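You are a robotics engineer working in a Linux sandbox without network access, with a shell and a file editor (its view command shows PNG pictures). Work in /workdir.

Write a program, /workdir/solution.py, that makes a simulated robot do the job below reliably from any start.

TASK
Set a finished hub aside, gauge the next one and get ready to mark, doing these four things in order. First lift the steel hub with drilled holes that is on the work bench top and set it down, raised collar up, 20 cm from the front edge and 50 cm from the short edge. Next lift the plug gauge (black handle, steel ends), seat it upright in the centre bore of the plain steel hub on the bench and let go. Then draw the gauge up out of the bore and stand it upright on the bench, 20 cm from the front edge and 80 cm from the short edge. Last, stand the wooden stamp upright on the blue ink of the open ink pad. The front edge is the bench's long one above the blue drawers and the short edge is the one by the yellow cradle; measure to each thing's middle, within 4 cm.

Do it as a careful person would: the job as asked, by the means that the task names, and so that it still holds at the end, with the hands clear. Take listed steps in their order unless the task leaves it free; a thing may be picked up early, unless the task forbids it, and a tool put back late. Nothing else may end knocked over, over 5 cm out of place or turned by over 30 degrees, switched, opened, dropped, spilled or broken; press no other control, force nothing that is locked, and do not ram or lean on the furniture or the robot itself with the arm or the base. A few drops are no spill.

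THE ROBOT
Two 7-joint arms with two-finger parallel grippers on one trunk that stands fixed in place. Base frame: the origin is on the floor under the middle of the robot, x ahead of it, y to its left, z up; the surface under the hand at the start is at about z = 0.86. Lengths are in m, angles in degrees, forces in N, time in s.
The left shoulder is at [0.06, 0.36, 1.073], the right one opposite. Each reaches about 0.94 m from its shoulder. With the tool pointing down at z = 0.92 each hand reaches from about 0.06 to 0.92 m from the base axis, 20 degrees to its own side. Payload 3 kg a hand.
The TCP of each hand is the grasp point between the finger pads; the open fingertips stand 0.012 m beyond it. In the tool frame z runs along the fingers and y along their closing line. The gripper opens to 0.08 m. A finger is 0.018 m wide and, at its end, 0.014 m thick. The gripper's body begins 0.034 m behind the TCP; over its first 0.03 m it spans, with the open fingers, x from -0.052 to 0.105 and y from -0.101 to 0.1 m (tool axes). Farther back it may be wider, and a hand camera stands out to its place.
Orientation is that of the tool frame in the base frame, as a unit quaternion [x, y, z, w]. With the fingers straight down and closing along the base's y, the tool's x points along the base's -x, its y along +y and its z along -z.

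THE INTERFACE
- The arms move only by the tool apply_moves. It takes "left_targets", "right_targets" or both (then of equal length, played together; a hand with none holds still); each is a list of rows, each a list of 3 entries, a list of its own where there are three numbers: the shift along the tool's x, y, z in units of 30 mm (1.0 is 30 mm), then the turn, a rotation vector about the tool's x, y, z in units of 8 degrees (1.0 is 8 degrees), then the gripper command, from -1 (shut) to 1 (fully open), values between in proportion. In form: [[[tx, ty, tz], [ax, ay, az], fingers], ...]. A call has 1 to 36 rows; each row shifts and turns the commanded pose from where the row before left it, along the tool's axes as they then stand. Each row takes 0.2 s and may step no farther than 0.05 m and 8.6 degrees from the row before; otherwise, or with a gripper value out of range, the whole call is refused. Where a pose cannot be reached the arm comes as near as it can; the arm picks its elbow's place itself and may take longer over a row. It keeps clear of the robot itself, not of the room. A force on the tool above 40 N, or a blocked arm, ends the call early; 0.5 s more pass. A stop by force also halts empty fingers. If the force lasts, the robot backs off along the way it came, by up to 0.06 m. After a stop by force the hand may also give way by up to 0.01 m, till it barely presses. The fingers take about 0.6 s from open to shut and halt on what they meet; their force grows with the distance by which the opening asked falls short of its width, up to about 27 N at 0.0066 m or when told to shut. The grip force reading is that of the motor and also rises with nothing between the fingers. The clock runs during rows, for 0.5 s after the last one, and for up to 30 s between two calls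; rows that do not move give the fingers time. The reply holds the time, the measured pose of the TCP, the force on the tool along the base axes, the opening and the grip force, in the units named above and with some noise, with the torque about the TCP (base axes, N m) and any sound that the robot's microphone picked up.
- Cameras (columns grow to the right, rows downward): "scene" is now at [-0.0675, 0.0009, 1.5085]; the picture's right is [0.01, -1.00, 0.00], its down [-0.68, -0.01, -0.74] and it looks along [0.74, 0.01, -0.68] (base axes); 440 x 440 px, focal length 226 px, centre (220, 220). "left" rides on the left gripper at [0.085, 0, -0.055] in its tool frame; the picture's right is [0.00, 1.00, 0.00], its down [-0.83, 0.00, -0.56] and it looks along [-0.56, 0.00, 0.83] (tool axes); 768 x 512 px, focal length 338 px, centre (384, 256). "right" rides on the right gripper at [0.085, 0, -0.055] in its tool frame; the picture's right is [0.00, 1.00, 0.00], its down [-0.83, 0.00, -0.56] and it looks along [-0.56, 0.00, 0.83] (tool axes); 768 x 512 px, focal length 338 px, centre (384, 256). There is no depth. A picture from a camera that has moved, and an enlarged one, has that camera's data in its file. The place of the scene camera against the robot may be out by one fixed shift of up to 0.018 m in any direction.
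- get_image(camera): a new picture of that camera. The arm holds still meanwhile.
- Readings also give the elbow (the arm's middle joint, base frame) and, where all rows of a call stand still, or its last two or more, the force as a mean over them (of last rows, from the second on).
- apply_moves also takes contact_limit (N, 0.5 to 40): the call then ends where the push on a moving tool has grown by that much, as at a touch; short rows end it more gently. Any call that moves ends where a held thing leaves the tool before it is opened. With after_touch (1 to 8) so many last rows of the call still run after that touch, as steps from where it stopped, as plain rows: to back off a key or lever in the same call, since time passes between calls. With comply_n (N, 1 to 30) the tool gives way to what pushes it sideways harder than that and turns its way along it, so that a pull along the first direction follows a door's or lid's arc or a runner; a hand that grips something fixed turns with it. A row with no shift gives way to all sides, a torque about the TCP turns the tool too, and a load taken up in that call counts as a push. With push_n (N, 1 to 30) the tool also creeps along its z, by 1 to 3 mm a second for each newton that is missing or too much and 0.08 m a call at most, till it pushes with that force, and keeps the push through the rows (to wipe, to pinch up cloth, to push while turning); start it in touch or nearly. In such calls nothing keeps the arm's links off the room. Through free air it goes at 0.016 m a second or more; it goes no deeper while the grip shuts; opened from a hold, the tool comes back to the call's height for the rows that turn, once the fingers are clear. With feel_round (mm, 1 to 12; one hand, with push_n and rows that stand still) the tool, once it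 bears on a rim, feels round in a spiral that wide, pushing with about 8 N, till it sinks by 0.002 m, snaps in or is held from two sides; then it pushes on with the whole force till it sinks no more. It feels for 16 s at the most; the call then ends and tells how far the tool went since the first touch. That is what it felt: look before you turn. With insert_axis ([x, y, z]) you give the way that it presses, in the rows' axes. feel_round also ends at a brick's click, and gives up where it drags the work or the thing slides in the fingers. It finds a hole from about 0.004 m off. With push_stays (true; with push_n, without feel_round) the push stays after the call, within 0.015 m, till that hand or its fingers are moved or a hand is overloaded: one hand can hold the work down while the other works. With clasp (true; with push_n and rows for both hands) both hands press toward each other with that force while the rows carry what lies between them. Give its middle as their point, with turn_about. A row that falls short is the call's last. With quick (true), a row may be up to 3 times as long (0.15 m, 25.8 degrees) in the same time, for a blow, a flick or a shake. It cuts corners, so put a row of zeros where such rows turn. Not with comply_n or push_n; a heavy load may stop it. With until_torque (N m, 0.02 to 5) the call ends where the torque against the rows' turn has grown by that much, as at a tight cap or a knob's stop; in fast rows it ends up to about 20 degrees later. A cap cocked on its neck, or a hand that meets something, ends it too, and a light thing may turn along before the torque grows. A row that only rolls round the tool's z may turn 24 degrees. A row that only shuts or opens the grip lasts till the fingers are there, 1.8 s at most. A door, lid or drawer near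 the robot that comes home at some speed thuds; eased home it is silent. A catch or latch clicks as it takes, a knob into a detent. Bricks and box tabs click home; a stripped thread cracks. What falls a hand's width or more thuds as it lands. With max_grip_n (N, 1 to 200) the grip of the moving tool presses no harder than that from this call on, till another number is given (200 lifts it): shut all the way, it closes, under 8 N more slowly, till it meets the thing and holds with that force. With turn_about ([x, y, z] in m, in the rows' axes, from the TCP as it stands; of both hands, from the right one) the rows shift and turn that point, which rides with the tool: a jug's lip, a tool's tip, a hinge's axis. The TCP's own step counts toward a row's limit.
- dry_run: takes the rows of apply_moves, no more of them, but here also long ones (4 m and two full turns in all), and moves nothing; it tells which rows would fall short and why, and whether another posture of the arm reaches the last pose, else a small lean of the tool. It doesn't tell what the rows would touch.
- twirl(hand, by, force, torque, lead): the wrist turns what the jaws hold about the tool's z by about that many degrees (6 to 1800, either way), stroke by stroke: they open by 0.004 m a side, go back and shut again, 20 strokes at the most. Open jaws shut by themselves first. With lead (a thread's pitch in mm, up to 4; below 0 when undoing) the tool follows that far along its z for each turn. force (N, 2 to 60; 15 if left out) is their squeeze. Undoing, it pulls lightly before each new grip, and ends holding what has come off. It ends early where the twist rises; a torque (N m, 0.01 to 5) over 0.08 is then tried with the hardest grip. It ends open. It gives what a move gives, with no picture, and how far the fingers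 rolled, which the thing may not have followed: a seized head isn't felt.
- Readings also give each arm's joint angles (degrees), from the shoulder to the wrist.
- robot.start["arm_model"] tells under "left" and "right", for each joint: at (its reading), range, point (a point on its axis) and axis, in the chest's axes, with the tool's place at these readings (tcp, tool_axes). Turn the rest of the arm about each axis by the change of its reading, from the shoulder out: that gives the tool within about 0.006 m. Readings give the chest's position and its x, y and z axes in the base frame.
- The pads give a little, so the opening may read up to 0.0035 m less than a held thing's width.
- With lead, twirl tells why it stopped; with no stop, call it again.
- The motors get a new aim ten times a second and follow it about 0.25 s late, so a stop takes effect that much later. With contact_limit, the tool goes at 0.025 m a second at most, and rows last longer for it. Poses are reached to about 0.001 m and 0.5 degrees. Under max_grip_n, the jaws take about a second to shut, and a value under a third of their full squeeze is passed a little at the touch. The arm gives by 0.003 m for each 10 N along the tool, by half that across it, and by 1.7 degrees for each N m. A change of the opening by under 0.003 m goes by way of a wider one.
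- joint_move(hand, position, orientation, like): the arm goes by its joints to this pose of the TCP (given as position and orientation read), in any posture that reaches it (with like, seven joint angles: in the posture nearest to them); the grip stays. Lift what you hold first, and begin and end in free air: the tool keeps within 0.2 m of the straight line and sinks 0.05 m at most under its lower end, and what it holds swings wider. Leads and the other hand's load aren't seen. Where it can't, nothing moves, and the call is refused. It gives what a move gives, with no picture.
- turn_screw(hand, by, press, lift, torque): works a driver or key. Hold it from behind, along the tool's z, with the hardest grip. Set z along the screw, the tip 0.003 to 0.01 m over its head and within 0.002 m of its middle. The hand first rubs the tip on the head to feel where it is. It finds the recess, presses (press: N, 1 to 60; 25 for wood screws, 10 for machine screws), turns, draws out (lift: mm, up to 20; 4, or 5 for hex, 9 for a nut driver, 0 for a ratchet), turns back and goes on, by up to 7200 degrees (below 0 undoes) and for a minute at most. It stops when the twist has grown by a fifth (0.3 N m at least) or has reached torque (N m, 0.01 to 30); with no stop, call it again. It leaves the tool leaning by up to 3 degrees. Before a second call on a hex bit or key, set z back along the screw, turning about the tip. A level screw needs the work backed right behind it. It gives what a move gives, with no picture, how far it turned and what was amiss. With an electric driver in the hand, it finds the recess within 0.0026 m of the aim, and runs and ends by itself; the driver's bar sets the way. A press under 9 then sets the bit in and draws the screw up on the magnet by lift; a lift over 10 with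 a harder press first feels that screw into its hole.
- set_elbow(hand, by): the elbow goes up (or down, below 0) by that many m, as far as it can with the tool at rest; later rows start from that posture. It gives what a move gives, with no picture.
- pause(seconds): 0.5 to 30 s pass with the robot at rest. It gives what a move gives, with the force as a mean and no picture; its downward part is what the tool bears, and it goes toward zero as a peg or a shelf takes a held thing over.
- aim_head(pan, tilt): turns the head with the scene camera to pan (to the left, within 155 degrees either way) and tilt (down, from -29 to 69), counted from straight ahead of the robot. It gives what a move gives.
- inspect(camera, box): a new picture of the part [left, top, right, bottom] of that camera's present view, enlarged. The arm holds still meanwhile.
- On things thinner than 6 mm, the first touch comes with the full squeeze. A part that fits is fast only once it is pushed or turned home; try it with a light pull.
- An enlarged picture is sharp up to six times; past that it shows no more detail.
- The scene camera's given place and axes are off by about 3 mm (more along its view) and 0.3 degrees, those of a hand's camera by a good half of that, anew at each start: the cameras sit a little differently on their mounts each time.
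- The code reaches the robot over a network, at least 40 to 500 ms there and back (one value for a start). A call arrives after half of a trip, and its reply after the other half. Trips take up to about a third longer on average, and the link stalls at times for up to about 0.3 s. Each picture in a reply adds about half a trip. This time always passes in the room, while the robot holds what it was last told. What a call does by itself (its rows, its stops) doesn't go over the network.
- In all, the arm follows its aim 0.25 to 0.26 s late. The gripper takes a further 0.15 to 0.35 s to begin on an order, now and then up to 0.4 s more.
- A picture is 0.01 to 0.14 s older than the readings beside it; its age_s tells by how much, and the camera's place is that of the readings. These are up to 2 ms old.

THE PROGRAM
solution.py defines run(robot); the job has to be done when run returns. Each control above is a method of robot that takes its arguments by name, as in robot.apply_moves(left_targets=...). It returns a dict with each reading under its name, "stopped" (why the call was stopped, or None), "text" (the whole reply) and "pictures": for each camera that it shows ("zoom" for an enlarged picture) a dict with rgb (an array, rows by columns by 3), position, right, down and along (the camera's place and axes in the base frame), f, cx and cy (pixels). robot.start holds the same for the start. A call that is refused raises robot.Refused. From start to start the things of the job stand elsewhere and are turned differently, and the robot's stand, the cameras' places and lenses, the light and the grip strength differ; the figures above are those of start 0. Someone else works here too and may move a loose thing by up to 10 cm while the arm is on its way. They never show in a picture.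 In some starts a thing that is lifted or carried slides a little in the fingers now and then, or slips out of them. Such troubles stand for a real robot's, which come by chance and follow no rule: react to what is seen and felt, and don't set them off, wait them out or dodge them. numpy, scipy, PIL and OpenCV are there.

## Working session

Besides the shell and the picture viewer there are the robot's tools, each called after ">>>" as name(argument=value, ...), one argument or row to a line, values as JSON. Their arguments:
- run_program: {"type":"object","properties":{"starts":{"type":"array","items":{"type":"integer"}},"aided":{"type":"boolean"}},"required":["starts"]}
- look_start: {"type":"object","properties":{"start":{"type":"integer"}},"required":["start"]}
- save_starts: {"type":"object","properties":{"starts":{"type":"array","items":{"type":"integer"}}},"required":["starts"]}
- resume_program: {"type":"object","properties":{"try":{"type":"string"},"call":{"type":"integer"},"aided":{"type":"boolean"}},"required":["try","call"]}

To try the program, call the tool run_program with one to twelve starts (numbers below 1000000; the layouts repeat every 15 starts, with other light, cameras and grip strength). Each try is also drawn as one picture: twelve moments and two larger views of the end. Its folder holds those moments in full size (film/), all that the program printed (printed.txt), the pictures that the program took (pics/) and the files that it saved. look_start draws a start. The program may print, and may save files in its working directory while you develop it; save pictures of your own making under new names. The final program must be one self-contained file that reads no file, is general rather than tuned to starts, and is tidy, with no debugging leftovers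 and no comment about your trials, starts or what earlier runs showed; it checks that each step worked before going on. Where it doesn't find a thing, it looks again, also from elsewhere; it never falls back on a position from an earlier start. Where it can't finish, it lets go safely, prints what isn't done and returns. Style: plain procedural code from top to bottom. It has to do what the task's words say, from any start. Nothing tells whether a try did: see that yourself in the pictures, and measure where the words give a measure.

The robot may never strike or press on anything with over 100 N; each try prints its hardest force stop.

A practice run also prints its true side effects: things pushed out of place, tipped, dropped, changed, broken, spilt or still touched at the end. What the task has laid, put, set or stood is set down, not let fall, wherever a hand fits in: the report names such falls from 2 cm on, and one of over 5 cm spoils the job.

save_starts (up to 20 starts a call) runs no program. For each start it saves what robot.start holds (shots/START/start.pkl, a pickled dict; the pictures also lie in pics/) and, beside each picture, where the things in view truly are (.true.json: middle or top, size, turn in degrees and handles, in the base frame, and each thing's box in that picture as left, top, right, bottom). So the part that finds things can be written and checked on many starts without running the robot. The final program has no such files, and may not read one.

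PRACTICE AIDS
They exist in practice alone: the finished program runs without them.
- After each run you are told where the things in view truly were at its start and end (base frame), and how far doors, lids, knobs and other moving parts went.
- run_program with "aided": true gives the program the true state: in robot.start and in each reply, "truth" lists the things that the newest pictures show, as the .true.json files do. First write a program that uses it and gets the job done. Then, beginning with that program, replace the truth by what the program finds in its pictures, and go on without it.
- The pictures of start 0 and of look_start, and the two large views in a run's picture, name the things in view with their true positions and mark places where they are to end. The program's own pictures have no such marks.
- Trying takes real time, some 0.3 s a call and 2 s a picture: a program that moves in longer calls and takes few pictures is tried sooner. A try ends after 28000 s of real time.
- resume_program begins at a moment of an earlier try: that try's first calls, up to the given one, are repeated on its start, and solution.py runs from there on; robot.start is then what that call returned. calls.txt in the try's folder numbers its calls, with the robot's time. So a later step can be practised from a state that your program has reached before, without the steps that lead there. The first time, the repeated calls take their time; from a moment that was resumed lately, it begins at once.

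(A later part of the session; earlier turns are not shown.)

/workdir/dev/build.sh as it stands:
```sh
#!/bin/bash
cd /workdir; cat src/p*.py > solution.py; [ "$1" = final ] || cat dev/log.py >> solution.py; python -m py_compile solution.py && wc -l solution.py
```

```bash
cd /workdir && ls && dev/build.sh && wc -l src/*.py solution.py && cat src/p0_head.py src/p1_pictures.py
```

```text
__pycache__
data
dev
pics
runs
shots
solution.py
src
src_old_hook
start0
1564 solution.py
    84 src/p0_head.py
   180 src/p1_pictures.py
   371 src/p2_find.py
    80 src/p3_map.py
   200 src/p4_paths.py
   167 src/p5_robot.py
   115 src/p6_plans.py
   296 src/p7_steps.py
  1564 solution.py
  3057 total
"""Set the drilled hub aside, gauge the plain hub, stand the gauge down and ink the stamp.

Lengths are in metres, angles in degrees and forces in newtons. A pose is a pair of a position
and a rotation matrix in the base frame. The origin of a thing is the middle of its underside.
"""
import itertools

import cv2
import numpy as np
from scipy import ndimage
from scipy.spatial.transform import Rotation

HANDS = ("left", "right")
THINGS = ("drilled hub", "plain hub", "gauge", "stamp", "ink")
UP = np.array([0.0, 0.0, 1.0])
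BENCH_Z = 0.86

# Round things as stacks of cylinders: (radius, bottom, top).
HUB_RADIUS = 0.095
BORE_RADIUS = 0.023
HUB = [(0.0945, 0.0, 0.0135), (0.0375, 0.0135, 0.0335)]
HUB_CHAMFERS = [((0.0245, 0.034), (0.023, 0.0325)), ((0.0365, 0.034), (0.038, 0.0325)),
                ((0.0932, 0.014), (0.095, 0.0122))]
HUB_HOLES = [(0.013, 0.066, 0), (0.006, 0.078, 30), (0.006, 0.078, 60), (0.0045, 0.054, 45)]
GAUGE = [(0.0228, 0.001, 0.030), (0.0095, 0.030, 0.124), (0.023, 0.124, 0.140)]
STAMP_BASE = (0.031, 0.016, 0.016)
STAMP_KNOB = [(0.012, 0.018), (0.007, 0.033), (0.011, 0.047), (0.016, 0.056), (0.016, 0.066),
              (0.011, 0.074), (0.004, 0.078)]
INK_SIZE = (0.096, 0.058)
INK_HEIGHT = 0.014


class Trouble(Exception):
    """A step did not go as planned."""


# ---------------------------------------------------------------- geometry

def unit(vector):
    return vector / np.maximum(np.linalg.norm(vector, axis=-1, keepdims=True), 1e-9)


def turn(axis, degrees):
    return Rotation.from_rotvec(unit(np.asarray(axis, float)) * np.radians(degrees)).as_matrix()


def heading(degrees):
    return np.array([np.cos(np.radians(degrees)), np.sin(np.radians(degrees)), 0.0])


def bearing(vector):
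    return float(np.degrees(np.arctan2(vector[1], vector[0])))


def angle_between(first, second):
    return float(np.degrees(np.arccos(np.clip(unit(first) @ unit(second), -1, 1))))


def on_bench(point, height=0.0):
    return np.array([point[0], point[1], BENCH_Z + height])


def flat_distance(first, second):
    return float(np.hypot(first[0] - second[0], first[1] - second[1]))


def circle(radius, height, count):
    angles = np.linspace(0, 2 * np.pi, count, endpoint=False)
    return np.stack([radius * np.cos(angles), radius * np.sin(angles), np.full(count, height)], 1)


def box_corners(*axes):
    return np.array(list(itertools.product(*axes)), float)


def best_on_grid(score, start, spans, counts):
    """Maximise a vectorised score on ever finer grids round the best point so far."""
    best, spans = np.array(start, float), np.array(spans, float)
    for count in counts:
        grid = best + np.array(list(itertools.product(*[np.linspace(-s, s, count) for s in spans])))
        scores = score(grid)
        best, spans = grid[np.argmax(scores)], spans * 2.5 / (count - 1)
    return best, float(np.max(scores))


# ---------------------------------------------------------------- pictures

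def project(view, points):
    offset = points - view["position"]
    scale = view["f"] / np.maximum(offset @ view["along"], 1e-3)
    return np.stack([view["cx"] - 0.5 + scale * (offset @ view["right"]),
                     view["cy"] - 0.5 + scale * (offset @ view["down"])], -1)


def rays(view, pixels):
    """Directions through pixels, scaled to unit depth."""
    return (view["along"] + (pixels[..., :1] + 0.5 - view["cx"]) / view["f"] * view["right"]
            + (pixels[..., 1:] + 0.5 - view["cy"]) / view["f"] * view["down"])


def at_height(view, pixels, height):
    """Where the rays through pixels meet a level plane that high above the bench."""
    ray = rays(view, np.asarray(pixels, float))
    drop = BENCH_Z + height - view["position"][2]
    return view["position"] + ray * drop / np.minimum(ray[..., 2:], -1e-3)


def sample(view, image, points):
    """Values of an image of this view at 3D points; zero outside the picture."""
    pixels = np.clip(project(view, points), -1e4, 1e4).astype(np.float32)
    values = cv2.remap(image, pixels.reshape(-1, pixels.shape[-2], 2), None, cv2.INTER_LINEAR)
    return values.reshape(pixels.shape[:-1] + image.shape[2:])


def silhouette(view, hulls):
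    mask = np.zeros(view["rgb"].shape[:2], np.uint8)
    for points in hulls:
        pixels = np.round(np.clip(project(view, points), -4000, 4000) * 16).astype(np.int32)
        cv2.fillConvexPoly(mask, cv2.convexHull(pixels), 1, shift=4)
    return mask


def finger_hulls(pose, gap):
    hulls = []
    for side in (1, -1):
        pad = box_corners((-0.011, 0.011), (gap / 2 - 0.003, gap / 2 + 0.017), (-0.008, 0.013))
        shank = np.vstack([box_corners((-0.011, 0.011), (gap / 2 + 0.006, gap / 2 + 0.018), (-0.004,)),
                           box_corners((-0.014, 0.014), (gap / 2 + 0.004, gap / 2 + 0.046), (-0.045,))])
        hulls += [pose[0] + (part * (1, side, 1)) @ pose[1].T for part in (pad, shank)]
    return hulls


def camera_axes(picture):
    return Rotation.from_matrix(np.column_stack([picture[k] for k in ("right", "down", "along")])).as_matrix()


def new_lens(picture, pose):
    """How a hand camera is said to sit on its tool, with no corrections yet."""
    return {"place": pose[1].T @ (picture["position"] - pose[0]), "axes": pose[1].T @ camera_axes(picture),
            "shift": np.zeros(3), "gain": np.ones(3)}


def make_view(picture, gap, lens):
    """A hand camera's picture with its place and colours corrected and the fingers masked."""
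    rotation = camera_axes(picture) @ lens["axes"].T
    view = dict(picture, picture=picture, gap=gap, pose=(picture["position"] - rotation @ lens["place"], rotation))
    view["position"] = picture["position"] + rotation @ lens["shift"]
    view["image"] = picture["rgb"].astype(np.float32) * lens["gain"].astype(np.float32)
    view["free"] = 1 - silhouette(view, finger_hulls(view["pose"], gap)).astype(np.float32)
    return view


def level_grid(xs, ys, height):
    return np.stack(np.broadcast_arrays(xs[:, None], ys[None, :], BENCH_Z + height), -1)


def calibrate_lens(views, lens):
    """Colour gains that make the bench mid grey, and the camera's offset from its given place.

    The offset is found from the borders between the black pads and the grey fingers.
    """
    first = views[0]
    bench = level_grid(np.arange(0.42, 0.85, 0.01), np.arange(-0.5, 0.55, 0.01), 0.0)
    colours = np.vstack([sample(view, view["image"], bench)[sample(view, view["free"], bench) > 0.99]
                         for view in views])
    gain = 128 / np.maximum(np.median(colours, 0), 10)

    grey = cv2.GaussianBlur(np.median([view["image"].mean(2) for view in views], 0), (0, 0), 1.0)
    run = np.linspace(0.12, 0.88, 12)[:, None]
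    corner = np.array([0.009, first["gap"] / 2 + 0.0092, -0.005])
    border = np.vstack([corner + run * (0, 0, 0.0155), corner + run * (-0.018, 0, 0)])
    position, rotation = first["pose"]

    def contrast(shifts):
        total = 0
        for side, outward in itertools.product((1, -1), (1, -1)):
            points = (border + (0, outward * 0.0005, 0)) * (1, side, 1) - shifts[:, None]
            total = total + outward * sample(first, grey, position + points @ rotation.T).mean(1)
        return total

    shift, _ = best_on_grid(contrast, np.zeros(3), [0.005] * 3, (17, 7, 7))
    return {"gain": lens["gain"] * gain, "shift": lens["shift"] + shift}


def edge_field(view, blur):
    """Per pixel, the direction of the edge as a doubled angle, weighted by its soft strength."""
    key = ("edges", blur)
    if key not in view:
        brightness_and_tint = np.array([[1 / 3, 1 / 3, 1 / 3], [2, -4, 2]], np.float32)
        image = cv2.GaussianBlur(view["image"] @ brightness_and_tint.T, (0, 0), blur)
        gx = cv2.Sobel(image, cv2.CV_32F, 1, 0, scale=blur / 8)
        gy = cv2.Sobel(image, cv2.CV_32F, 0, 1, scale=blur / 8)
        xx, yy, xy = (gx * gx).sum(2), (gy * gy).sum(2), (gx * gy).sum(2)
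        strength = np.sqrt(xx + yy) + 1e-3
        weight = view["free"] / (strength * (strength + 6))
        view[key] = np.dstack([(xx - yy) * weight, 2 * xy * weight])
    return view[key]


def edge_support(view, blur, points, tangents):
    """How well the picture shows an edge at each 3D point that runs along its tangent."""
    run = unit(project(view, points + 0.001 * tangents) - project(view, points))
    field = sample(view, edge_field(view, blur), points)
    return -(field[..., 0] * (run[..., 0] ** 2 - run[..., 1] ** 2)
             + field[..., 1] * 2 * run[..., 0] * run[..., 1])


def hidden_by(cylinder, points, eye):
    radius, bottom, top = cylinder
    ray = eye - points
    a = np.maximum((ray[:, :2] ** 2).sum(1), 1e-12)
    b = (ray[:, :2] * points[:, :2]).sum(1)
    c = (points[:, :2] ** 2).sum(1) - (radius - 0.0005) ** 2
    root = np.sqrt(np.maximum(b * b - a * c, 0))
    rise = np.where(np.abs(ray[:, 2]) < 1e-9, 1e-9, ray[:, 2])
    ends = np.sort([(bottom + 0.0005 - points[:, 2]) / rise, (top - 0.0005 - points[:, 2]) / rise], 0)
    enter = np.maximum(np.maximum((-b - root) / a, ends[0]), 0)
    return np.minimum(np.minimum((-b + root) / a, ends[1]), 1) > enter + 1e-6


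def outline(cylinders, eye, rings=()):
    """Visible edge points and their tangents of a stack of cylinders, in its own frame."""
    points, tangents = [], []
    for radius, height in [(c[0], z) for c in cylinders for z in c[1:]] + list(rings):
        ring = circle(radius, height, int(np.clip(radius * 1800, 16, 72)))
        points.append(ring)
        tangents.append(unit(np.cross(UP, ring)))
    for radius, bottom, top in cylinders:
        distance = np.hypot(*eye[:2])
        if distance > radius * 1.5:
            for side in (1, -1):
                flank = radius * heading(bearing(eye) + side * np.degrees(np.arccos(radius / distance)))
                heights = np.arange(bottom + 0.002, top, 0.004)
                points.append(flank + heights[:, None] * UP)
                tangents.append(np.tile(UP, (len(heights), 1)))
    points, tangents = np.vstack(points), np.vstack(tangents)
    seen = ~np.any([hidden_by(cylinder, points, eye) for cylinder in cylinders], 0)
    return points[seen], tangents[seen]


def colour_masks(view):
    """Soft masks of the colours by which the things are known."""
    if "masks" not in view:
        image = cv2.GaussianBlur(view["image"], (0, 0), 0.7)
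        hue, saturation, value = cv2.split(cv2.cvtColor(image / 255, cv2.COLOR_RGB2HSV))
        chroma = saturation * value
        masks = {
            "green": (hue > 95) & (hue < 165) & (saturation > 0.3) & (chroma > 0.08),
            "red": ((hue > 335) | (hue < 14)) & (saturation > 0.4) & (chroma > 0.08),
            "blue": (hue > 205) & (hue < 245) & (saturation > 0.33) & (chroma > 0.15),
            "wood": (hue > 14) & (hue < 42) & (saturation > 0.22) & (saturation < 0.8) & (chroma > 0.09),
            "black": (value < 0.28) & (chroma < 0.1),
            "steel": (saturation < 0.3) & ((image @ (0.5, -1, 0.5) > 4.5 * value) | (view["rgb"].max(2) > 250)),
        }
        view["masks"] = {name: mask * view["free"] for name, mask in masks.items()}
    return view["masks"]


def blobs(mask, least):
    """Middles and pixel lists of the connected patches of a mask."""
    count, labels, stats, middles = cv2.connectedComponentsWithStats((mask > 0.5).astype(np.uint8))
    return [(middles[i], np.argwhere(labels == i)[:, ::-1].astype(float))
            for i in range(1, count) if stats[i, cv2.CC_STAT_AREA] >= least]
```

```bash
cd /workdir && cat src/p2_find.py
```

```text
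# ---------------------------------------------------------------- finding things

def top_down(view, xs, ys, height):
    """The view redrawn as if from straight above; rows run along x and columns along y."""
    grid = level_grid(xs, ys, height)
    ahead = (grid - view["position"]) @ view["along"] > 0.02
    free = cv2.erode((sample(view, view["free"], grid) > 0.99) * ahead.astype(np.float32), np.ones((7, 7)))
    return {"image": sample(view, view["image"], grid), "free": free}


def edge_strength(views, starts, run, lengths, outward):
    """Median change of colour across each of some parallel lines on the bench top."""
    points = starts[:, None] + lengths[None, :, None] * run
    changes = []
    for view in views:
        inner, outer = (sample(view, view["image"], points + side * 0.003 * outward) for side in (-1, 1))
        seen = np.all([sample(view, view["free"], points + side * 0.003 * outward) > 0.99 for side in (-1, 1)], 0)
        changes.append(np.where(seen, np.abs(inner - outer).max(-1), np.nan))
    changes = np.hstack(changes)
    return np.array([np.nanmedian(row) if np.isfinite(row).sum() > 20 else 0.0 for row in changes])


def first_edge(strength):
    """Index of the first strong peak, or None."""
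    strong = np.flatnonzero(strength > max(12.0, 0.4 * strength.max()))
    return None if len(strong) == 0 else strong[0] + int(np.argmax(strength[strong[0]:strong[0] + 6]))


def find_bench(views):
    """The corner between the front and the short edge, with the directions into the bench."""
    best = None
    steps = np.arange(0.0, 0.5, 0.002)
    for skew in np.arange(-12, 12.1, 0.75):
        inward, leftward = heading(skew), heading(skew + 90)
        starts = on_bench((0.6, 0.0)) - steps[:, None] * inward
        strength = edge_strength(views, starts, leftward, np.arange(-0.5, 0.65, 0.01), inward)
        index = first_edge(strength)
        if index is not None and (best is None or strength[index] > best[0]):
            best = (strength[index], starts[index], inward, leftward)
    if best is None:
        return None
    _, front, inward, leftward = best
    starts = front + np.arange(0.45, 1.15, 0.002)[:, None] * leftward
    index = first_edge(edge_strength(views, starts, inward, np.arange(0.01, 0.25, 0.004), leftward))
    return None if index is None else {"corner": starts[index], "inward": inward, "rightward": -leftward}


def bench_point(bench, from_front, from_short):
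    return bench["corner"] + from_front * bench["inward"] + from_short * bench["rightward"]


def over_bench(bench, points, margin=0.0):
    offset = points - bench["corner"]
    deep, along = offset @ bench["inward"], offset @ bench["rightward"]
    return (deep > margin) & (deep < 0.85 - margin) & (along > margin) & (along < 1.6 - margin)


def fit_outline(views, cylinders, origin, span, rotation=np.eye(3), rings=()):
    """Slide a round thing level until its outline lies on the pictures' edges."""
    distance = min(np.linalg.norm(view["position"] - origin) / view["f"] for view in views)
    for reach, counts in ((span, (13,)), (span / 4, (7, 7))):
        blur = float(np.clip(np.round(reach / 8 / distance), 1, 4))
        models = [outline(cylinders, rotation.T @ (view["position"] - origin), rings) for view in views]

        def score(places):
            places = np.column_stack([places, np.full(len(places), origin[2])])[:, None]
            return sum(edge_support(view, blur, places + points @ rotation.T, tangents @ rotation.T).mean(1)
                       for view, (points, tangents) in zip(views, models))

        place, total = best_on_grid(score, origin[:2], [reach] * 2, counts)
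        origin = np.array([*place, origin[2]])
    return origin, total / len(views)


def showing(views, points, share=0.5):
    """The views in which at least that share of the points is in sight."""
    return [view for view in views if sample(view, view["free"], points[None]).mean() >= share]


def ring_response(plan, radius, cell):
    reach = int(radius / cell) + 3
    rows, columns = np.mgrid[-reach:reach + 1, -reach:reach + 1]
    weight = np.exp(-0.5 * (np.hypot(rows, columns) - radius / cell) ** 2)
    doubled = 2 * np.arctan2(rows, columns)
    field = edge_field(plan, 1.0)
    return sum(cv2.filter2D(field[..., i], -1, (weight * wave(doubled) / weight.sum()).astype(np.float32),
                            borderType=cv2.BORDER_CONSTANT) for i, wave in enumerate((np.cos, np.sin)))


def fit_holes(views, centre):
    """Fit the drilled hub's pattern of holes near a centre; gives the centre and how clear it is."""
    rims = [(circle(radius, 0.0, int(radius * 900)), distance * heading(angle + quarter))
            for radius, distance, angle in HUB_HOLES for quarter in range(0, 360, 90)]
    points = np.vstack([rim + place for rim, place in rims])
    tangents = unit(np.cross(UP, np.vstack([rim for rim, _ in rims])))
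    scale = min(np.linalg.norm(view["position"] - centre) / view["f"] for view in views)
    blur = float(np.clip(np.round(0.001 / scale), 1, 2))

    def score(grid):
        turns = Rotation.from_euler("z", grid[:, 2:], degrees=True).as_matrix().transpose(0, 2, 1)
        places = np.column_stack([grid[:, :2], np.full(len(grid), BENCH_Z + 0.014)])[:, None]
        return np.mean([edge_support(view, blur, places + points @ turns, tangents @ turns).mean(1)
                        for view in views], 0)

    grid = box_corners(*(np.arange(-0.008, 0.009, 0.004) + c for c in centre[:2]), np.arange(0, 90, 3))
    best, value = best_on_grid(score, grid[np.argmax(score(grid))], (0.004, 0.004, 3), (5, 5, 5, 5))
    return on_bench(best), value


def find_hubs(views, middle, reach):
    """Hubs that lie collar up within reach of a point, the clearest first."""
    cell = 0.003
    xs, ys = (np.arange(m - reach - 0.11, m + reach + 0.11, cell) for m in middle[:2])
    responses = []
    for view in views:
        flange, collar = top_down(view, xs, ys, HUB[0][2]), top_down(view, xs, ys, HUB[1][2])
        responses.append(ring_response(flange, HUB[0][0], cell) * 0.5
                         + ring_response(collar, HUB[1][0], cell) * 0.25
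                         + ring_response(collar, BORE_RADIUS + 0.001, cell) * 0.25)
    response = np.sort(responses, 0)[-3:].mean(0)
    peaks = np.argwhere((response == ndimage.maximum_filter(response, 41)) & (response > 0.1))
    hubs = []
    guesses = [(xs[row], ys[column]) for row, column in sorted(peaks, key=lambda peak: -response[tuple(peak)])]
    for centre in map(on_bench, guesses[:4] + [middle]):
        ring = centre + circle(0.06, 0.02, 24)
        usable = showing(views, ring, 0.6) or showing(views, ring, 0.4)
        if usable and flat_distance(centre, middle) <= reach:
            centre, score = fit_outline(usable, HUB, centre, 0.008, rings=[(BORE_RADIUS + 0.0007, HUB[1][2])])
            flange = centre + np.vstack([circle(radius, HUB[0][2], 36) for radius in (0.05, 0.088)])[None]
            steel = (sum(sample(view, colour_masks(view)["steel"], flange).sum() for view in usable)
                     / sum(sample(view, view["free"], flange).sum() for view in usable))
            if score > 0.18 and steel > 0.3:
                nearest = sorted(usable, key=lambda view: np.linalg.norm(view["position"] - centre))[:3]
                by_holes, holes = fit_holes(nearest, centre)
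                hubs.append({"origin": by_holes if holes > 0.2 else centre, "score": score, "holes": holes})
    return sorted(hubs, key=lambda hub: -hub["score"])


def fit_bore(view, origin):
    """A hub's exact place in a close view; of each chamfer, whichever edge shows is used."""
    ring = circle(1.0, 0.0, 72)

    def score(places):
        return sum(np.max([edge_support(view, 0.8, places[:, None] + radius * ring + height * UP, np.cross(UP, ring))
                           for radius, height in chamfer], 0).mean(1) for chamfer in HUB_CHAMFERS)

    return on_bench(best_on_grid(score, origin, [0.003] * 3, (11, 7, 5))[0])


def gauge_colours(view, origin, rotation):
    """How well a gauge in this pose explains the black handle and the two coloured rings."""
    eye = rotation.T @ (view["position"] - origin)
    facing = np.array([heading(bearing(eye) + side) for side in (-35, 0, 35)])
    masks, found = colour_masks(view), []
    for colour, radius, heights in (("black", 0.0096, np.arange(0.048, 0.108, 0.004)),
                                    ("green", 0.011, [0.040]), ("red", 0.011, [0.115])):
        points = np.vstack([radius * facing + height * UP for height in heights])
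        points = points[~np.any([hidden_by(c, points, eye) for c in (GAUGE[0], GAUGE[2])], 0)]
        if len(points):
            points = (origin + points @ rotation.T)[None]
            free = sample(view, view["free"], points).sum()
            mask = masks[colour] if colour == "black" else cv2.dilate(masks[colour], np.ones((3, 3)))
            if free > 0.4 * points.shape[1]:
                found.append(sample(view, mask, points).sum() / free)
    return float(np.mean(found)) if len(found) >= 2 else None


def lying_rotation(direction):
    return turn(UP, direction) @ turn((0, 1, 0), 90)


def find_gauge(views, middle, reach):
    """The gauge, standing or lying, within reach of a point; it is traced from its green ring."""
    guesses = []
    for view in views:
        for pixel, patch in blobs(colour_masks(view)["green"], 3):
            ring = at_height(view, pixel, 0.039)
            width = np.ptp(patch, axis=0).max() * np.linalg.norm(ring - view["position"]) / view["f"]
            if flat_distance(ring, middle) > reach + 0.04 or width > 0.05:
                continue
            poses = [(on_bench(ring + 0.007 * heading(bearing(ring - view["position"]))), np.eye(3))]
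            ring = on_bench(at_height(view, pixel, 0.028), GAUGE[0][0])
            poses += [(ring - 0.039 * heading(way), lying_rotation(way)) for way in range(0, 360, 5)]
            fits = [gauge_colours(view, *pose) or 0.0 for pose in poses]
            guesses += [(fits[i], *poses[i]) for i in (0, 1 + int(np.argmax(fits[1:]))) if fits[i] > 0.5]
    best, tried = None, []
    for _, origin, rotation in sorted(guesses, key=lambda guess: -guess[0]):
        if any(flat_distance(origin, o) < 0.01 and np.allclose(rotation, r, atol=0.1) for o, r in tried):
            continue
        tried.append((origin, rotation))
        usable = showing(views, origin + np.outer(np.arange(0, 0.14, 0.01), rotation[:, 2]), 0.6)
        if not usable:
            continue
        origin, edges = fit_outline(usable, GAUGE, origin, 0.014, rotation)
        colours = [c for c in (gauge_colours(view, origin, rotation) for view in usable) if c is not None]
        if colours and np.mean(colours) > 0.5 and edges > 0.15:
            score = (edges + np.mean(colours)) * min(len(usable), 2) / min(len(views), 2)
            if best is None or score > best["score"]:
                best = {"origin": origin, "rotation": rotation, "score": score, "edges": edges}
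    return best


def stamp_hulls(origin, rotation):
    x, y, z = STAMP_BASE
    rings = [circle(radius, height, 14) for radius, height in STAMP_KNOB]
    parts = [box_corners((-x, x), (-y, y), (0.004, z)), np.vstack(rings[:2]), np.vstack(rings[1:3]),
             np.vstack(rings[2:])]
    return [origin + part @ rotation.T for part in parts]


def window(view, point, size):
    """The wood mask of a view cut down to a square round a point."""
    half = int(size * view["f"] / max((point - view["position"]) @ view["along"], 0.05))
    height, width = view["free"].shape
    left, top = np.clip(project(view, point).astype(int) - half, 0, (width - 2, height - 2))
    part = np.s_[top:top + 2 * half, left:left + 2 * half]
    return dict(view, rgb=view["rgb"][part], free=view["free"][part], wood=colour_masks(view)["wood"][part],
                cx=view["cx"] - left, cy=view["cy"] - top)


def stamp_overlap(windows, origin, rotation):
    hulls = stamp_hulls(origin, rotation)
    shares = []
    for part in windows:
        drawn = silhouette(part, hulls) * part["free"]
        shares.append((drawn * part["wood"]).sum() / (np.maximum(drawn, part["wood"]).sum() + 1))
    return float(np.mean(shares))


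def climb(score, start, steps, rounds=5):
    """Maximise a score by trying one step at a time, with ever shorter steps."""
    best, steps = np.array(start, float), np.array(steps, float)
    value = score(best)
    while rounds:
        trials = [best + side * step for step in np.diag(steps) for side in (1, -1)]
        values = [score(trial) for trial in trials]
        if max(values) > value:
            best, value = trials[int(np.argmax(values))], max(values)
        else:
            steps, rounds = steps / 2, rounds - 1
    return best, value


def stamp_pose(rest, middle, yaw, floor=0.0):
    """Pose of the stamp from the way it rests, its middle on the bench and its turn."""
    lean, height = {"upright": (np.eye(3), 0.0), "on side": (turn((1, 0, 0), 90), 0.016),
                    "on end": (turn((0, 1, 0), 104), 0.031)}[rest]
    rotation = turn(UP, yaw) @ lean
    return on_bench(np.asarray(middle[:2]) - 0.035 * rotation[:2, 2], height + floor), rotation


def find_stamp(views, middle, reach, floor=0.0):
    """The stamp, standing or lying, within reach of a point; its outline is fitted to wood colour."""
    best, tried = None, []
    for view in views:
        wood = cv2.morphologyEx(colour_masks(view)["wood"], cv2.MORPH_CLOSE, np.ones((5, 5)))
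        for pixel, patch in blobs(wood, 60):
            spot = at_height(view, pixel, floor + 0.028)
            scale = (spot - view["position"]) @ view["along"] / view["f"]
            if (flat_distance(spot, middle) > reach + 0.02 or not 0.0006 < len(patch) * scale ** 2 < 0.007
                    or np.ptp(patch, axis=0).max() * scale > 0.15
                    or any(flat_distance(spot, other) < 0.02 for other in tried)):
                continue
            tried.append(spot)
            usable = showing(views, spot + circle(0.025, 0.0, 8), 0.7) or [view]
            usable = sorted(usable, key=lambda v: np.linalg.norm(v["position"] - spot))[:4]
            windows = [window(other, spot, 0.085) for other in usable]
            for rest, yaws, favour in (("upright", 180, 0.05), ("on side", 360, 0.0), ("on end", 360, 0.0)):
                def score(x):
                    return stamp_overlap(windows, *stamp_pose(rest, x[:2], x[2], floor)) + favour

                starts = sorted(([*spot[:2], yaw] for yaw in range(0, yaws, 30)), key=score)[-2:]
                x, value = max((climb(score, x, (0.008, 0.008, 16)) for x in starts), key=lambda fit: fit[1])
                if value > 0.55 and (best is None or value > best["score"]):
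                    origin, rotation = stamp_pose(rest, x[:2], x[2], floor)
                    best = {"origin": origin, "rotation": rotation, "score": value}
    return best


def find_ink(views, middle, reach):
    """The blue ink within reach of a point; the x axis of its rotation is its long side."""
    half = np.array(INK_SIZE) / 2
    run = np.linspace(-0.9, 0.9, 12)
    border = np.vstack([np.column_stack(pair) for side in (np.ones(12), -np.ones(12))
                        for pair in ((run, side), (side, run))])
    across = np.where(np.abs(border) == 1, border, 0)
    probes = [np.column_stack([border * half + depth * across, np.zeros(len(border))])
              for depth in (-0.006, -0.002, 0.002, 0.006)]
    best, tried = None, []
    for view in views:
        for _, patch in blobs(colour_masks(view)["blue"], 150):
            centre, size, _ = cv2.minAreaRect(at_height(view, patch, INK_HEIGHT)[:, :2].astype(np.float32))
            if (flat_distance(centre, middle) > reach + 0.03 or not 0.035 < max(size) < 0.125
                    or any(flat_distance(centre, other) < 0.015 for other in tried)):
                continue
            tried.append(centre)
            usable = showing(views, on_bench(centre, INK_HEIGHT) + circle(0.04, 0.0, 12), 0.7) or [view]
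            fields = [(2 * colour_masks(other)["blue"] - 1) * other["free"] for other in usable]

            def score(grid):
                turns = Rotation.from_euler("z", grid[:, 2:], degrees=True).as_matrix().transpose(0, 2, 1)
                places = np.column_stack([grid[:, :2], np.full(len(grid), BENCH_Z + INK_HEIGHT)])[:, None]
                return np.mean([side * sample(other, field, places + probe @ turns).mean(1)
                                for other, field in zip(usable, fields)
                                for side, probe in zip((1, 1, -1, -1), probes)], 0)

            grid = box_corners(*(np.arange(-0.036, 0.037, 0.006) + c for c in centre), np.arange(0, 180, 10))
            x, value = best_on_grid(score, grid[np.argmax(score(grid))], (0.006, 0.006, 8), (5, 5, 5, 5))
            if value > 0.35 and (best is None or value > best["score"]):
                best = {"origin": on_bench(x, INK_HEIGHT), "rotation": turn(UP, x[2]), "score": value}
    return best


def gauge_hulls(origin, rotation, grow=0.0):
    return [origin + np.vstack([circle(radius + grow, height, 16) for height in (bottom - grow, top + grow)])
            @ rotation.T for radius, bottom, top in GAUGE]


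def fit_held_gauge(view, origin, rotation):
    """The pose of the gauge between the fingers, where it may have slid down or swung."""
    axis, closing = rotation[:, 2], view["pose"][1][:, 1]
    ahead, length = unit(np.cross(closing, axis)), 0.13
    top = origin + length * axis

    def poses(grid):
        """Each row holds the shifts of the plug and the top ahead, the slide and the plug's shift aside."""
        swung = np.outer(grid[:, 1] - grid[:, 0], ahead) - np.outer(grid[:, 3], closing)
        turns = Rotation.from_rotvec(np.cross(axis, swung) / length)
        return top + grid[:, 1:3] @ np.array([ahead, axis]) + turns.apply(origin - top), turns.as_matrix() @ rotation

    def scorer(near, blur):
        eye = near[1].T @ (view["position"] - near[0])
        points, tangents = outline(GAUGE, eye, [(0.011, 0.036), (0.011, 0.042), (0.011, 0.112)])
        facing = np.array([0.011 * heading(bearing(eye) + side) for side in (-50, -25, 0, 25, 50)])
        rings = [(cv2.GaussianBlur(colour_masks(view)[colour], (0, 0), blur), facing + height * UP)
                 for colour, height in (("green", 0.0395), ("red", 0.115))]

        def score(grid):
            origins, rotations = poses(grid)
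            origins, rotations = origins[:, None], rotations.transpose(0, 2, 1)
            colours = sum(sample(view, mask, origins + ring @ rotations).mean(1) for mask, ring in rings)
            edges = edge_support(view, blur, origins + points @ rotations, tangents @ rotations).mean(1)
            return edges + 0.06 * blur * colours
        return score

    grid = box_corners(np.arange(-0.036, 0.037, 0.003), np.arange(-0.009, 0.01, 0.003),
                       np.arange(-0.022, 0.007, 0.002), (-0.004, 0.0, 0.004))
    best = grid[np.argmax(scorer((origin, rotation), 3.0)(grid))]
    for blur, span in ((2.0, 0.003), (1.0, 0.0012)):
        near = [part[0] for part in poses(best[None])]
        best, value = best_on_grid(scorer(near, blur), best, [span] * 4, (7, 5))
    return tuple(part[0] for part in poses(best[None])), value


def fit_held_stamp(view, origin, rotation):
    """The pose of the stamp between the fingers, where it may have slid or turned."""
    tcp, axes = view["pose"]
    windows = [window(view, origin + 0.035 * rotation[:, 2], 0.08)]

    def pose(x):
        swung = turn(axes[:, 1], x[0]) @ turn(rotation[:, 2], x[1])
        return tcp + swung @ (origin - tcp) + axes @ x[2:], swung @ rotation

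    def score(x):
        return stamp_overlap(windows, *pose(x)) - 0.001 * np.abs(x[:2]).sum()

    start = max(([tilt, 0, 0, 0, 0] for tilt in range(-40, 41, 8)), key=lambda x: score(np.array(x, float)))
    x, value = climb(score, start, (4, 6, 0.002, 0.001, 0.002), 4)
    return pose(x), value
```

```bash
cd /workdir && cat src/p3_map.py src/p4_paths.py
```

```text
# ---------------------------------------------------------------- obstacles

CELL = 0.01
MAP_LOW = np.array([0.0, -1.0, BENCH_Z])
MAP_SHAPE = (140, 220, 60)


def stereo_points(reference, others):
    """3D points of the textured parts of a view, by a sweep of depths against other views."""
    def blurred(image):
        return cv2.blur(image, (7, 7))

    def detail(view):
        grey = cv2.GaussianBlur(view["image"].mean(2), (0, 0), 0.8)
        return grey - cv2.GaussianBlur(grey, (0, 0), 6)

    height, width = reference["free"].shape
    pixels = np.dstack(np.meshgrid(np.arange(width), np.arange(height))).astype(float)
    pattern = detail(reference)
    mean = blurred(pattern)
    variance = np.maximum(blurred(pattern * pattern) - mean * mean, 0)
    layers = [np.dstack([detail(view), view["free"]]) for view in others]
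    corners = pixels[[0, 0, -1, -1], [0, -1, -1, 0]]
    inverse_depths = np.arange(0.2, 4.2, 0.025)
    best, choice = np.full((height, width), -1.0, np.float32), np.zeros((height, width), np.float32)
    for inverse in inverse_depths:
        plane = reference["position"] + rays(reference, corners) / inverse
        match = np.ones((height, width), np.float32)
        for view, layer in zip(others, layers):
            warp = cv2.getPerspectiveTransform(corners.astype(np.float32), project(view, plane).astype(np.float32))
            other, free = cv2.split(cv2.warpPerspective(layer, warp, (width, height),
                                                        flags=cv2.INTER_LINEAR | cv2.WARP_INVERSE_MAP))
            other_mean = blurred(other)
            spread = variance + blurred(other * other) - other_mean * other_mean
            match = np.minimum(match, free * 2 * (blurred(pattern * other) - mean * other_mean) / (spread + 2))
        better = match > best
        best[better], choice[better] = match[better], inverse
    levels = np.where((best > 0.75) & (variance > 8) & (reference["free"] > 0), choice * 40, 0).astype(np.int16)
    cv2.filterSpeckles(levels, 0, 60, 1)
    good = levels > 0
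    return reference["position"] + rays(reference, pixels[good]) / choice[good][:, None]


def confirmed(points, reference, witnesses):
    """The points whose colour most of the witness views that see them agree on."""
    points = points[(points[:, 2] > BENCH_Z + 0.015) & (points[:, 0] < MAP_LOW[0] + MAP_SHAPE[0] * CELL)]
    points = points[:len(points) // 100 * 100].reshape(-1, 100, 3)
    if len(points) == 0:
        return np.zeros((0, 3))
    colour = sample(reference, reference["image"], points)
    votes = 0
    for view in witnesses:
        alike = np.abs(sample(view, view["image"], points) - colour).max(-1) < 40
        votes = votes + np.where(alike, 1, -1) * (sample(view, view["free"], points) > 0.99)
    return points[votes >= 0]


def height_map(points, known):
    """Heights of what stands on the bench, without the things that the known spheres cover."""
    for *centre, radius in known:
        points = points[np.linalg.norm(points - centre, axis=1) > radius + 0.022]
    cells = np.floor((points - MAP_LOW) / CELL).astype(int)
    cells = cells[np.all((cells >= (0, 0, 2)) & (cells < MAP_SHAPE), 1)]
    counts = np.zeros(MAP_SHAPE, np.float32)
    np.add.at(counts, tuple(cells.T), 1)
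    solid = (counts >= 2) & (ndimage.uniform_filter(counts, 3) * 27 >= 30)
    labels, count = ndimage.label(ndimage.binary_dilation(solid, np.ones((3, 3, 7))))
    grounded = np.isin(np.arange(count + 1), labels[:, :, :3])
    large = np.bincount(labels[solid], minlength=count + 1) >= 60
    solid &= (grounded | large)[labels]
    return (solid * np.arange(1, MAP_SHAPE[2] + 1)).max(2) * CELL


def distance_field(heights):
    solid = np.arange(MAP_SHAPE[2]) * CELL < heights[:, :, None] - 1e-6
    if not solid.any():
        return np.ones(MAP_SHAPE, np.float32)
    return (ndimage.distance_transform_edt(~solid) * CELL - CELL / 2).astype(np.float32)


# ---------------------------------------------------------------- paths and their rating

TOOL_DOWN = np.diag([-1.0, 1.0, -1.0])
TRAVEL_Z = BENCH_Z + 0.29
MARGIN = 0.04

# Spheres (x, y, z, radius) in the tool frame that cover the hand, its camera and the wrist.
HAND_SPHERES = np.array([(0, y, -0.064, 0.034) for y in np.linspace(-0.072, 0.072, 5)]
                        + [(-0.026, 0, -0.06, 0.027), (0.05, 0, -0.07, 0.022), (0.085, 0, -0.058, 0.026),
                           (0, 0, -0.12, 0.05), (0, 0, -0.17, 0.055), (0, 0, -0.22, 0.06)])
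FINGER_SPHERES = np.array([(0, side * y, z, radius) for side in (1, -1)
                           for y, z, radius in ((0.047, 0.001, 0.011), (0.058, -0.022, 0.013))])

# Spheres in each thing's own frame. The hub's reach below it by as much as the arm sags under it.
SPHERES = {
    "hub": np.vstack([np.column_stack([circle(0.079, 0.002, 20), np.full(20, 0.017)]),
                      np.column_stack([circle(0.055, 0.004, 10), np.full(10, 0.018)]),
                      np.column_stack([circle(0.022, 0.016, 6), np.full(6, 0.02)])]),
    "gauge": np.array([(0, 0, 0.018, 0.025), (0, 0, 0.055, 0.014), (0, 0, 0.085, 0.014), (0, 0, 0.125, 0.025)]),
    "stamp": np.array([(0.015, 0, 0.014, 0.021), (-0.015, 0, 0.014, 0.021), (0, 0, 0.061, 0.018)]),
    "ink": np.column_stack([box_corners((-0.035, 0, 0.035), np.linspace(-0.09, 0.09, 7), (-0.02,)),
                            np.full(21, 0.022)]),
}


def tool_rotation(way, lean, spin=0.0):
    """Fingers down, leaning toward a direction, with the camera behind them unless spun."""
    return turn(UP, way) @ turn((0, 1, 0), -lean) @ turn(UP, spin) @ TOOL_DOWN


def rest_pose(hand):
    return np.array([0.38, 0.56 if hand == "left" else -0.56, 1.25]), tool_rotation(0, 0)


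def shifted(pose, shift):
    return pose[0] + shift, pose[1]


def compose(pose, inner):
    return pose[0] + pose[1] @ inner[0], pose[1] @ inner[1]


def inverse(pose):
    return -pose[1].T @ pose[0], pose[1].T


def placed(spheres, pose):
    return np.column_stack([pose[0] + spheres[:, :3] @ pose[1].T, spheres[:, 3]])


def eased(count):
    """Fractions of the way for that many rows, gentle at both ends."""
    run = np.arange(1, count + 1) / count
    return run - 0.7 * np.sin(2 * np.pi * run) / (2 * np.pi)


def pose_numbers(arm, pose):
    """Position, lean and spin, with the spin unwound the way that the last joint allows."""
    down = pose[1][:, 2]
    lean = unit(np.cross(-UP, down)) * np.radians(angle_between(-UP, down))
    level = Rotation.from_rotvec(-lean).as_matrix() @ pose[1] @ TOOL_DOWN
    middle = bearing(pose[0] - 0.2 * down - arm["points"][0]) + arm["middle_spin"]
    spin = middle + (bearing(level[:, 0]) - middle + 180) % 360 - 180
    return np.array([*pose[0], *lean, np.radians(spin)])


def line(arm, start, goal, step=0.028):
    """A path, as a list of poses, straight from one pose to another."""
    first, last = pose_numbers(arm, start), pose_numbers(arm, goal)
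    change = last - first
    degrees = np.degrees(np.linalg.norm(change[3:6]) + abs(change[6]))
    count = int(np.ceil(max(np.linalg.norm(change[:3]) / step, degrees / 4.9, 1)))
    numbers = first + eased(count)[:, None] * change
    rotations = (Rotation.from_rotvec(numbers[:, 3:6]) * Rotation.from_rotvec(numbers[:, 6:] * UP)).as_matrix()
    return list(zip(numbers[:, :3], rotations @ TOOL_DOWN))


def lines(arm, poses, step=0.028):
    return [pose for start, goal in zip(poses, poses[1:]) for pose in line(arm, start, goal, step)]


def swing(start, pivot, axis, angles, shifts=0.0):
    """A path that turns the tool rigidly about an axis through a pivot."""
    turns = Rotation.from_rotvec(np.outer(np.radians(angles), unit(axis))).as_matrix()
    return list(zip(pivot + turns @ (start[0] - pivot) + shifts, turns @ start[1]))


def travel_path(arm, start, goal):
    """Up, over and down, for an empty hand."""
    if flat_distance(start[0], goal[0]) < 0.03 and angle_between(start[1][:, 0], goal[1][:, 0]) < 12:
        return line(arm, start, goal)
    high = []
    for position, rotation in (start, goal):
        rise = max(TRAVEL_Z - position[2], 0.0)
        inward = unit((arm["points"][0] - position) * (1, 1, 0))
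        stretch = max(flat_distance(position, arm["points"][0]) - 0.7, 0.0)
        high.append((position + rise * UP + min(stretch, 0.6 * rise) * inward, rotation))
    return lines(arm, [start, *high, goal])


def carry_path(start, middle, goal, spin, rise, detour):
    """A level carry that takes the load's middle to a goal and turns it about the vertical."""
    way = goal - middle
    aside = detour * unit(np.cross(UP, way))
    run = eased(int(np.ceil(max((np.linalg.norm(way) + 1.5 * abs(detour)) / 0.018, abs(spin) / 3.5, 2))))
    shifts = np.outer(run, way * (1, 1, 0)) + np.outer(np.sin(np.pi * run), aside) + rise * UP
    lift = [shifted(start, share * rise * UP) for share in eased(int(np.ceil(abs(rise) / 0.012)))]
    path = lift + swing(start, middle, UP, run * spin, shifts)
    drop = way[2] - rise
    return path + [shifted(path[-1], share * drop * UP) for share in eased(int(np.ceil(abs(drop) / 0.012)))]


def read_arm(start, hand):
    """The arm's kinematic model in the base frame."""
    model = start["arm_model"][hand]
    chest, axes = np.array(start["chest position"]), np.array(start["chest axes"])
    limits = np.radians(model["range"])
    joint_axes = unit(np.array(model["axis"]) @ axes)
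    tool = Rotation.from_matrix((np.array(model["tool_axes"]) @ axes).T).as_matrix()
    return {"at": np.radians(model["at"]), "limits": limits, "axes": joint_axes,
            "points": chest + np.array(model["point"]) @ axes, "tcp": chest + np.array(model["tcp"]) @ axes,
            "tool": tool, "middle_spin": -np.degrees(limits[6].mean()) * np.sign(joint_axes[6] @ tool[:, 2])}


def arm_frames(arm, angles):
    """Joint axes, points on them and the tool's pose for many sets of joint angles."""
    rotation, shift = np.tile(np.eye(3), (len(angles), 1, 1)), np.zeros((len(angles), 3))
    axes, points = [], []
    for joint in range(7):
        axes.append(rotation @ arm["axes"][joint])
        points.append(rotation @ arm["points"][joint] + shift)
        step = Rotation.from_rotvec(axes[-1] * (angles[:, joint, None] - arm["at"][joint])).as_matrix()
        rotation, shift = step @ rotation, (step @ (shift - points[-1])[..., None])[..., 0] + points[-1]
    return np.stack(axes, 1), np.stack(points, 1), rotation @ arm["tcp"] + shift, rotation @ arm["tool"]


def track(arm, angles, position, rotation):
    """Joint angles that follow the tool to the next pose, the joints' points and the miss."""
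    low, high = arm["limits"].T + np.radians([[2, 2, 2, 26, 2, 2, 2], [-2] * 7])
    for iteration in range(4):
        axes, points, tcp, tool = arm_frames(arm, angles)
        twist = 0.5 * np.cross(tool, rotation, axis=1).sum(2)
        error = np.hstack([position - tcp, 0.2 * twist])
        if iteration == 3:
            return angles, points, np.linalg.norm(error, axis=1)
        jacobian = np.concatenate([np.cross(axes, tcp[:, None] - points), 0.2 * axes], 2)
        weights = np.clip(np.minimum(angles - low, high - angles) / 0.25, 0.1, 1)[..., None] * jacobian
        normal = jacobian.transpose(0, 2, 1) @ weights + 2e-5 * np.eye(6)
        change = (weights @ np.linalg.solve(normal, error[..., None]))[..., 0]
        angles = np.clip(angles + np.clip(change, -0.3, 0.3), low, high)


def thing_spheres(job, ignore):
    parts = [placed(SPHERES[name.split()[-1]], (thing["origin"], thing["rotation"]))
             for name, thing in job["things"].items() if name not in ignore]
    return np.vstack(parts + [np.zeros((0, 4))])


def clearance(job, centres, others):
    """Distance from points to the mapped obstacles and to a set of spheres."""
    cells = np.moveaxis((centres - MAP_LOW) / CELL - 0.5, -1, 0)
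    distance = ndimage.map_coordinates(job["field"], cells, order=1, mode="nearest")
    if len(others):
        squares = ((centres ** 2).sum(-1)[..., None] - 2 * centres @ others[:, :3].T
                   + (others[:, :3] ** 2).sum(1))
        distance = np.minimum(distance, (np.sqrt(np.maximum(squares, 0)) - others[:, 3]).min(-1))
    return distance


def rate(job, hand, paths, angles, ignore=(), loads=None):
    """A cost for each path from reach, joint limits and clearance, and the joints at its end.

    A cost of 100 or more means a collision, one of 1000 or more a pose out of reach.
    """
    arm = job["arms"][hand]
    idle = HANDS[1 - HANDS.index(hand)]
    others = np.vstack([thing_spheres(job, ignore), placed(HAND_SPHERES, rest_pose(idle))])
    spheres = np.tile(np.vstack([HAND_SPHERES, FINGER_SPHERES]), (len(paths), 1, 1))
    if loads is not None:
        spheres = np.concatenate([spheres, loads], 1)
    radii = np.hstack([np.full((len(paths), 3), 0.075), spheres[..., 3]])
    body = 3 + len(HAND_SPHERES)
    angles = np.broadcast_to(angles, (len(paths), 7))
    room, slack, miss = np.ones(radii.shape), np.full((len(paths), 7), np.pi), np.zeros(len(paths))
    for index in range(1, max(map(len, paths)) + 2, 2):
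        position, rotation = (np.array(part) for part in zip(*[path[min(index, len(path) - 1)] for path in paths]))
        angles, points, error = track(arm, angles, position, rotation)
        forearm = points[:, 4:5] + np.array([0, 0.3, 0.6])[:, None] * (points[:, 3:4] - points[:, 4:5])
        centres = np.concatenate([forearm, position[:, None] + spheres[..., :3] @ rotation.transpose(0, 2, 1)], 1)
        distance = clearance(job, centres, others)
        distance[:, :body] = np.minimum(distance[:, :body], centres[:, :body, 2] - BENCH_Z + 0.015)
        room, miss = np.minimum(room, distance - radii), np.maximum(miss, error)
        limits = arm["limits"].T + np.radians([[0, 0, 0, 20, 0, 0, 0], [0] * 7])
        slack = np.minimum(slack, np.minimum(angles - limits[0], limits[1] - angles))
    margin = np.where(np.arange(radii.shape[1]) < body, MARGIN, MARGIN / 2)
    costs = (8 * (np.maximum(1 - room / margin, 0) ** 2).sum(1) + 100 * (room.min(1) < -0.006)
             + 4 * (np.maximum(1 - slack / np.radians(28), 0) ** 2).sum(1) + 1000 * (miss > 0.004))
    return costs, angles
```

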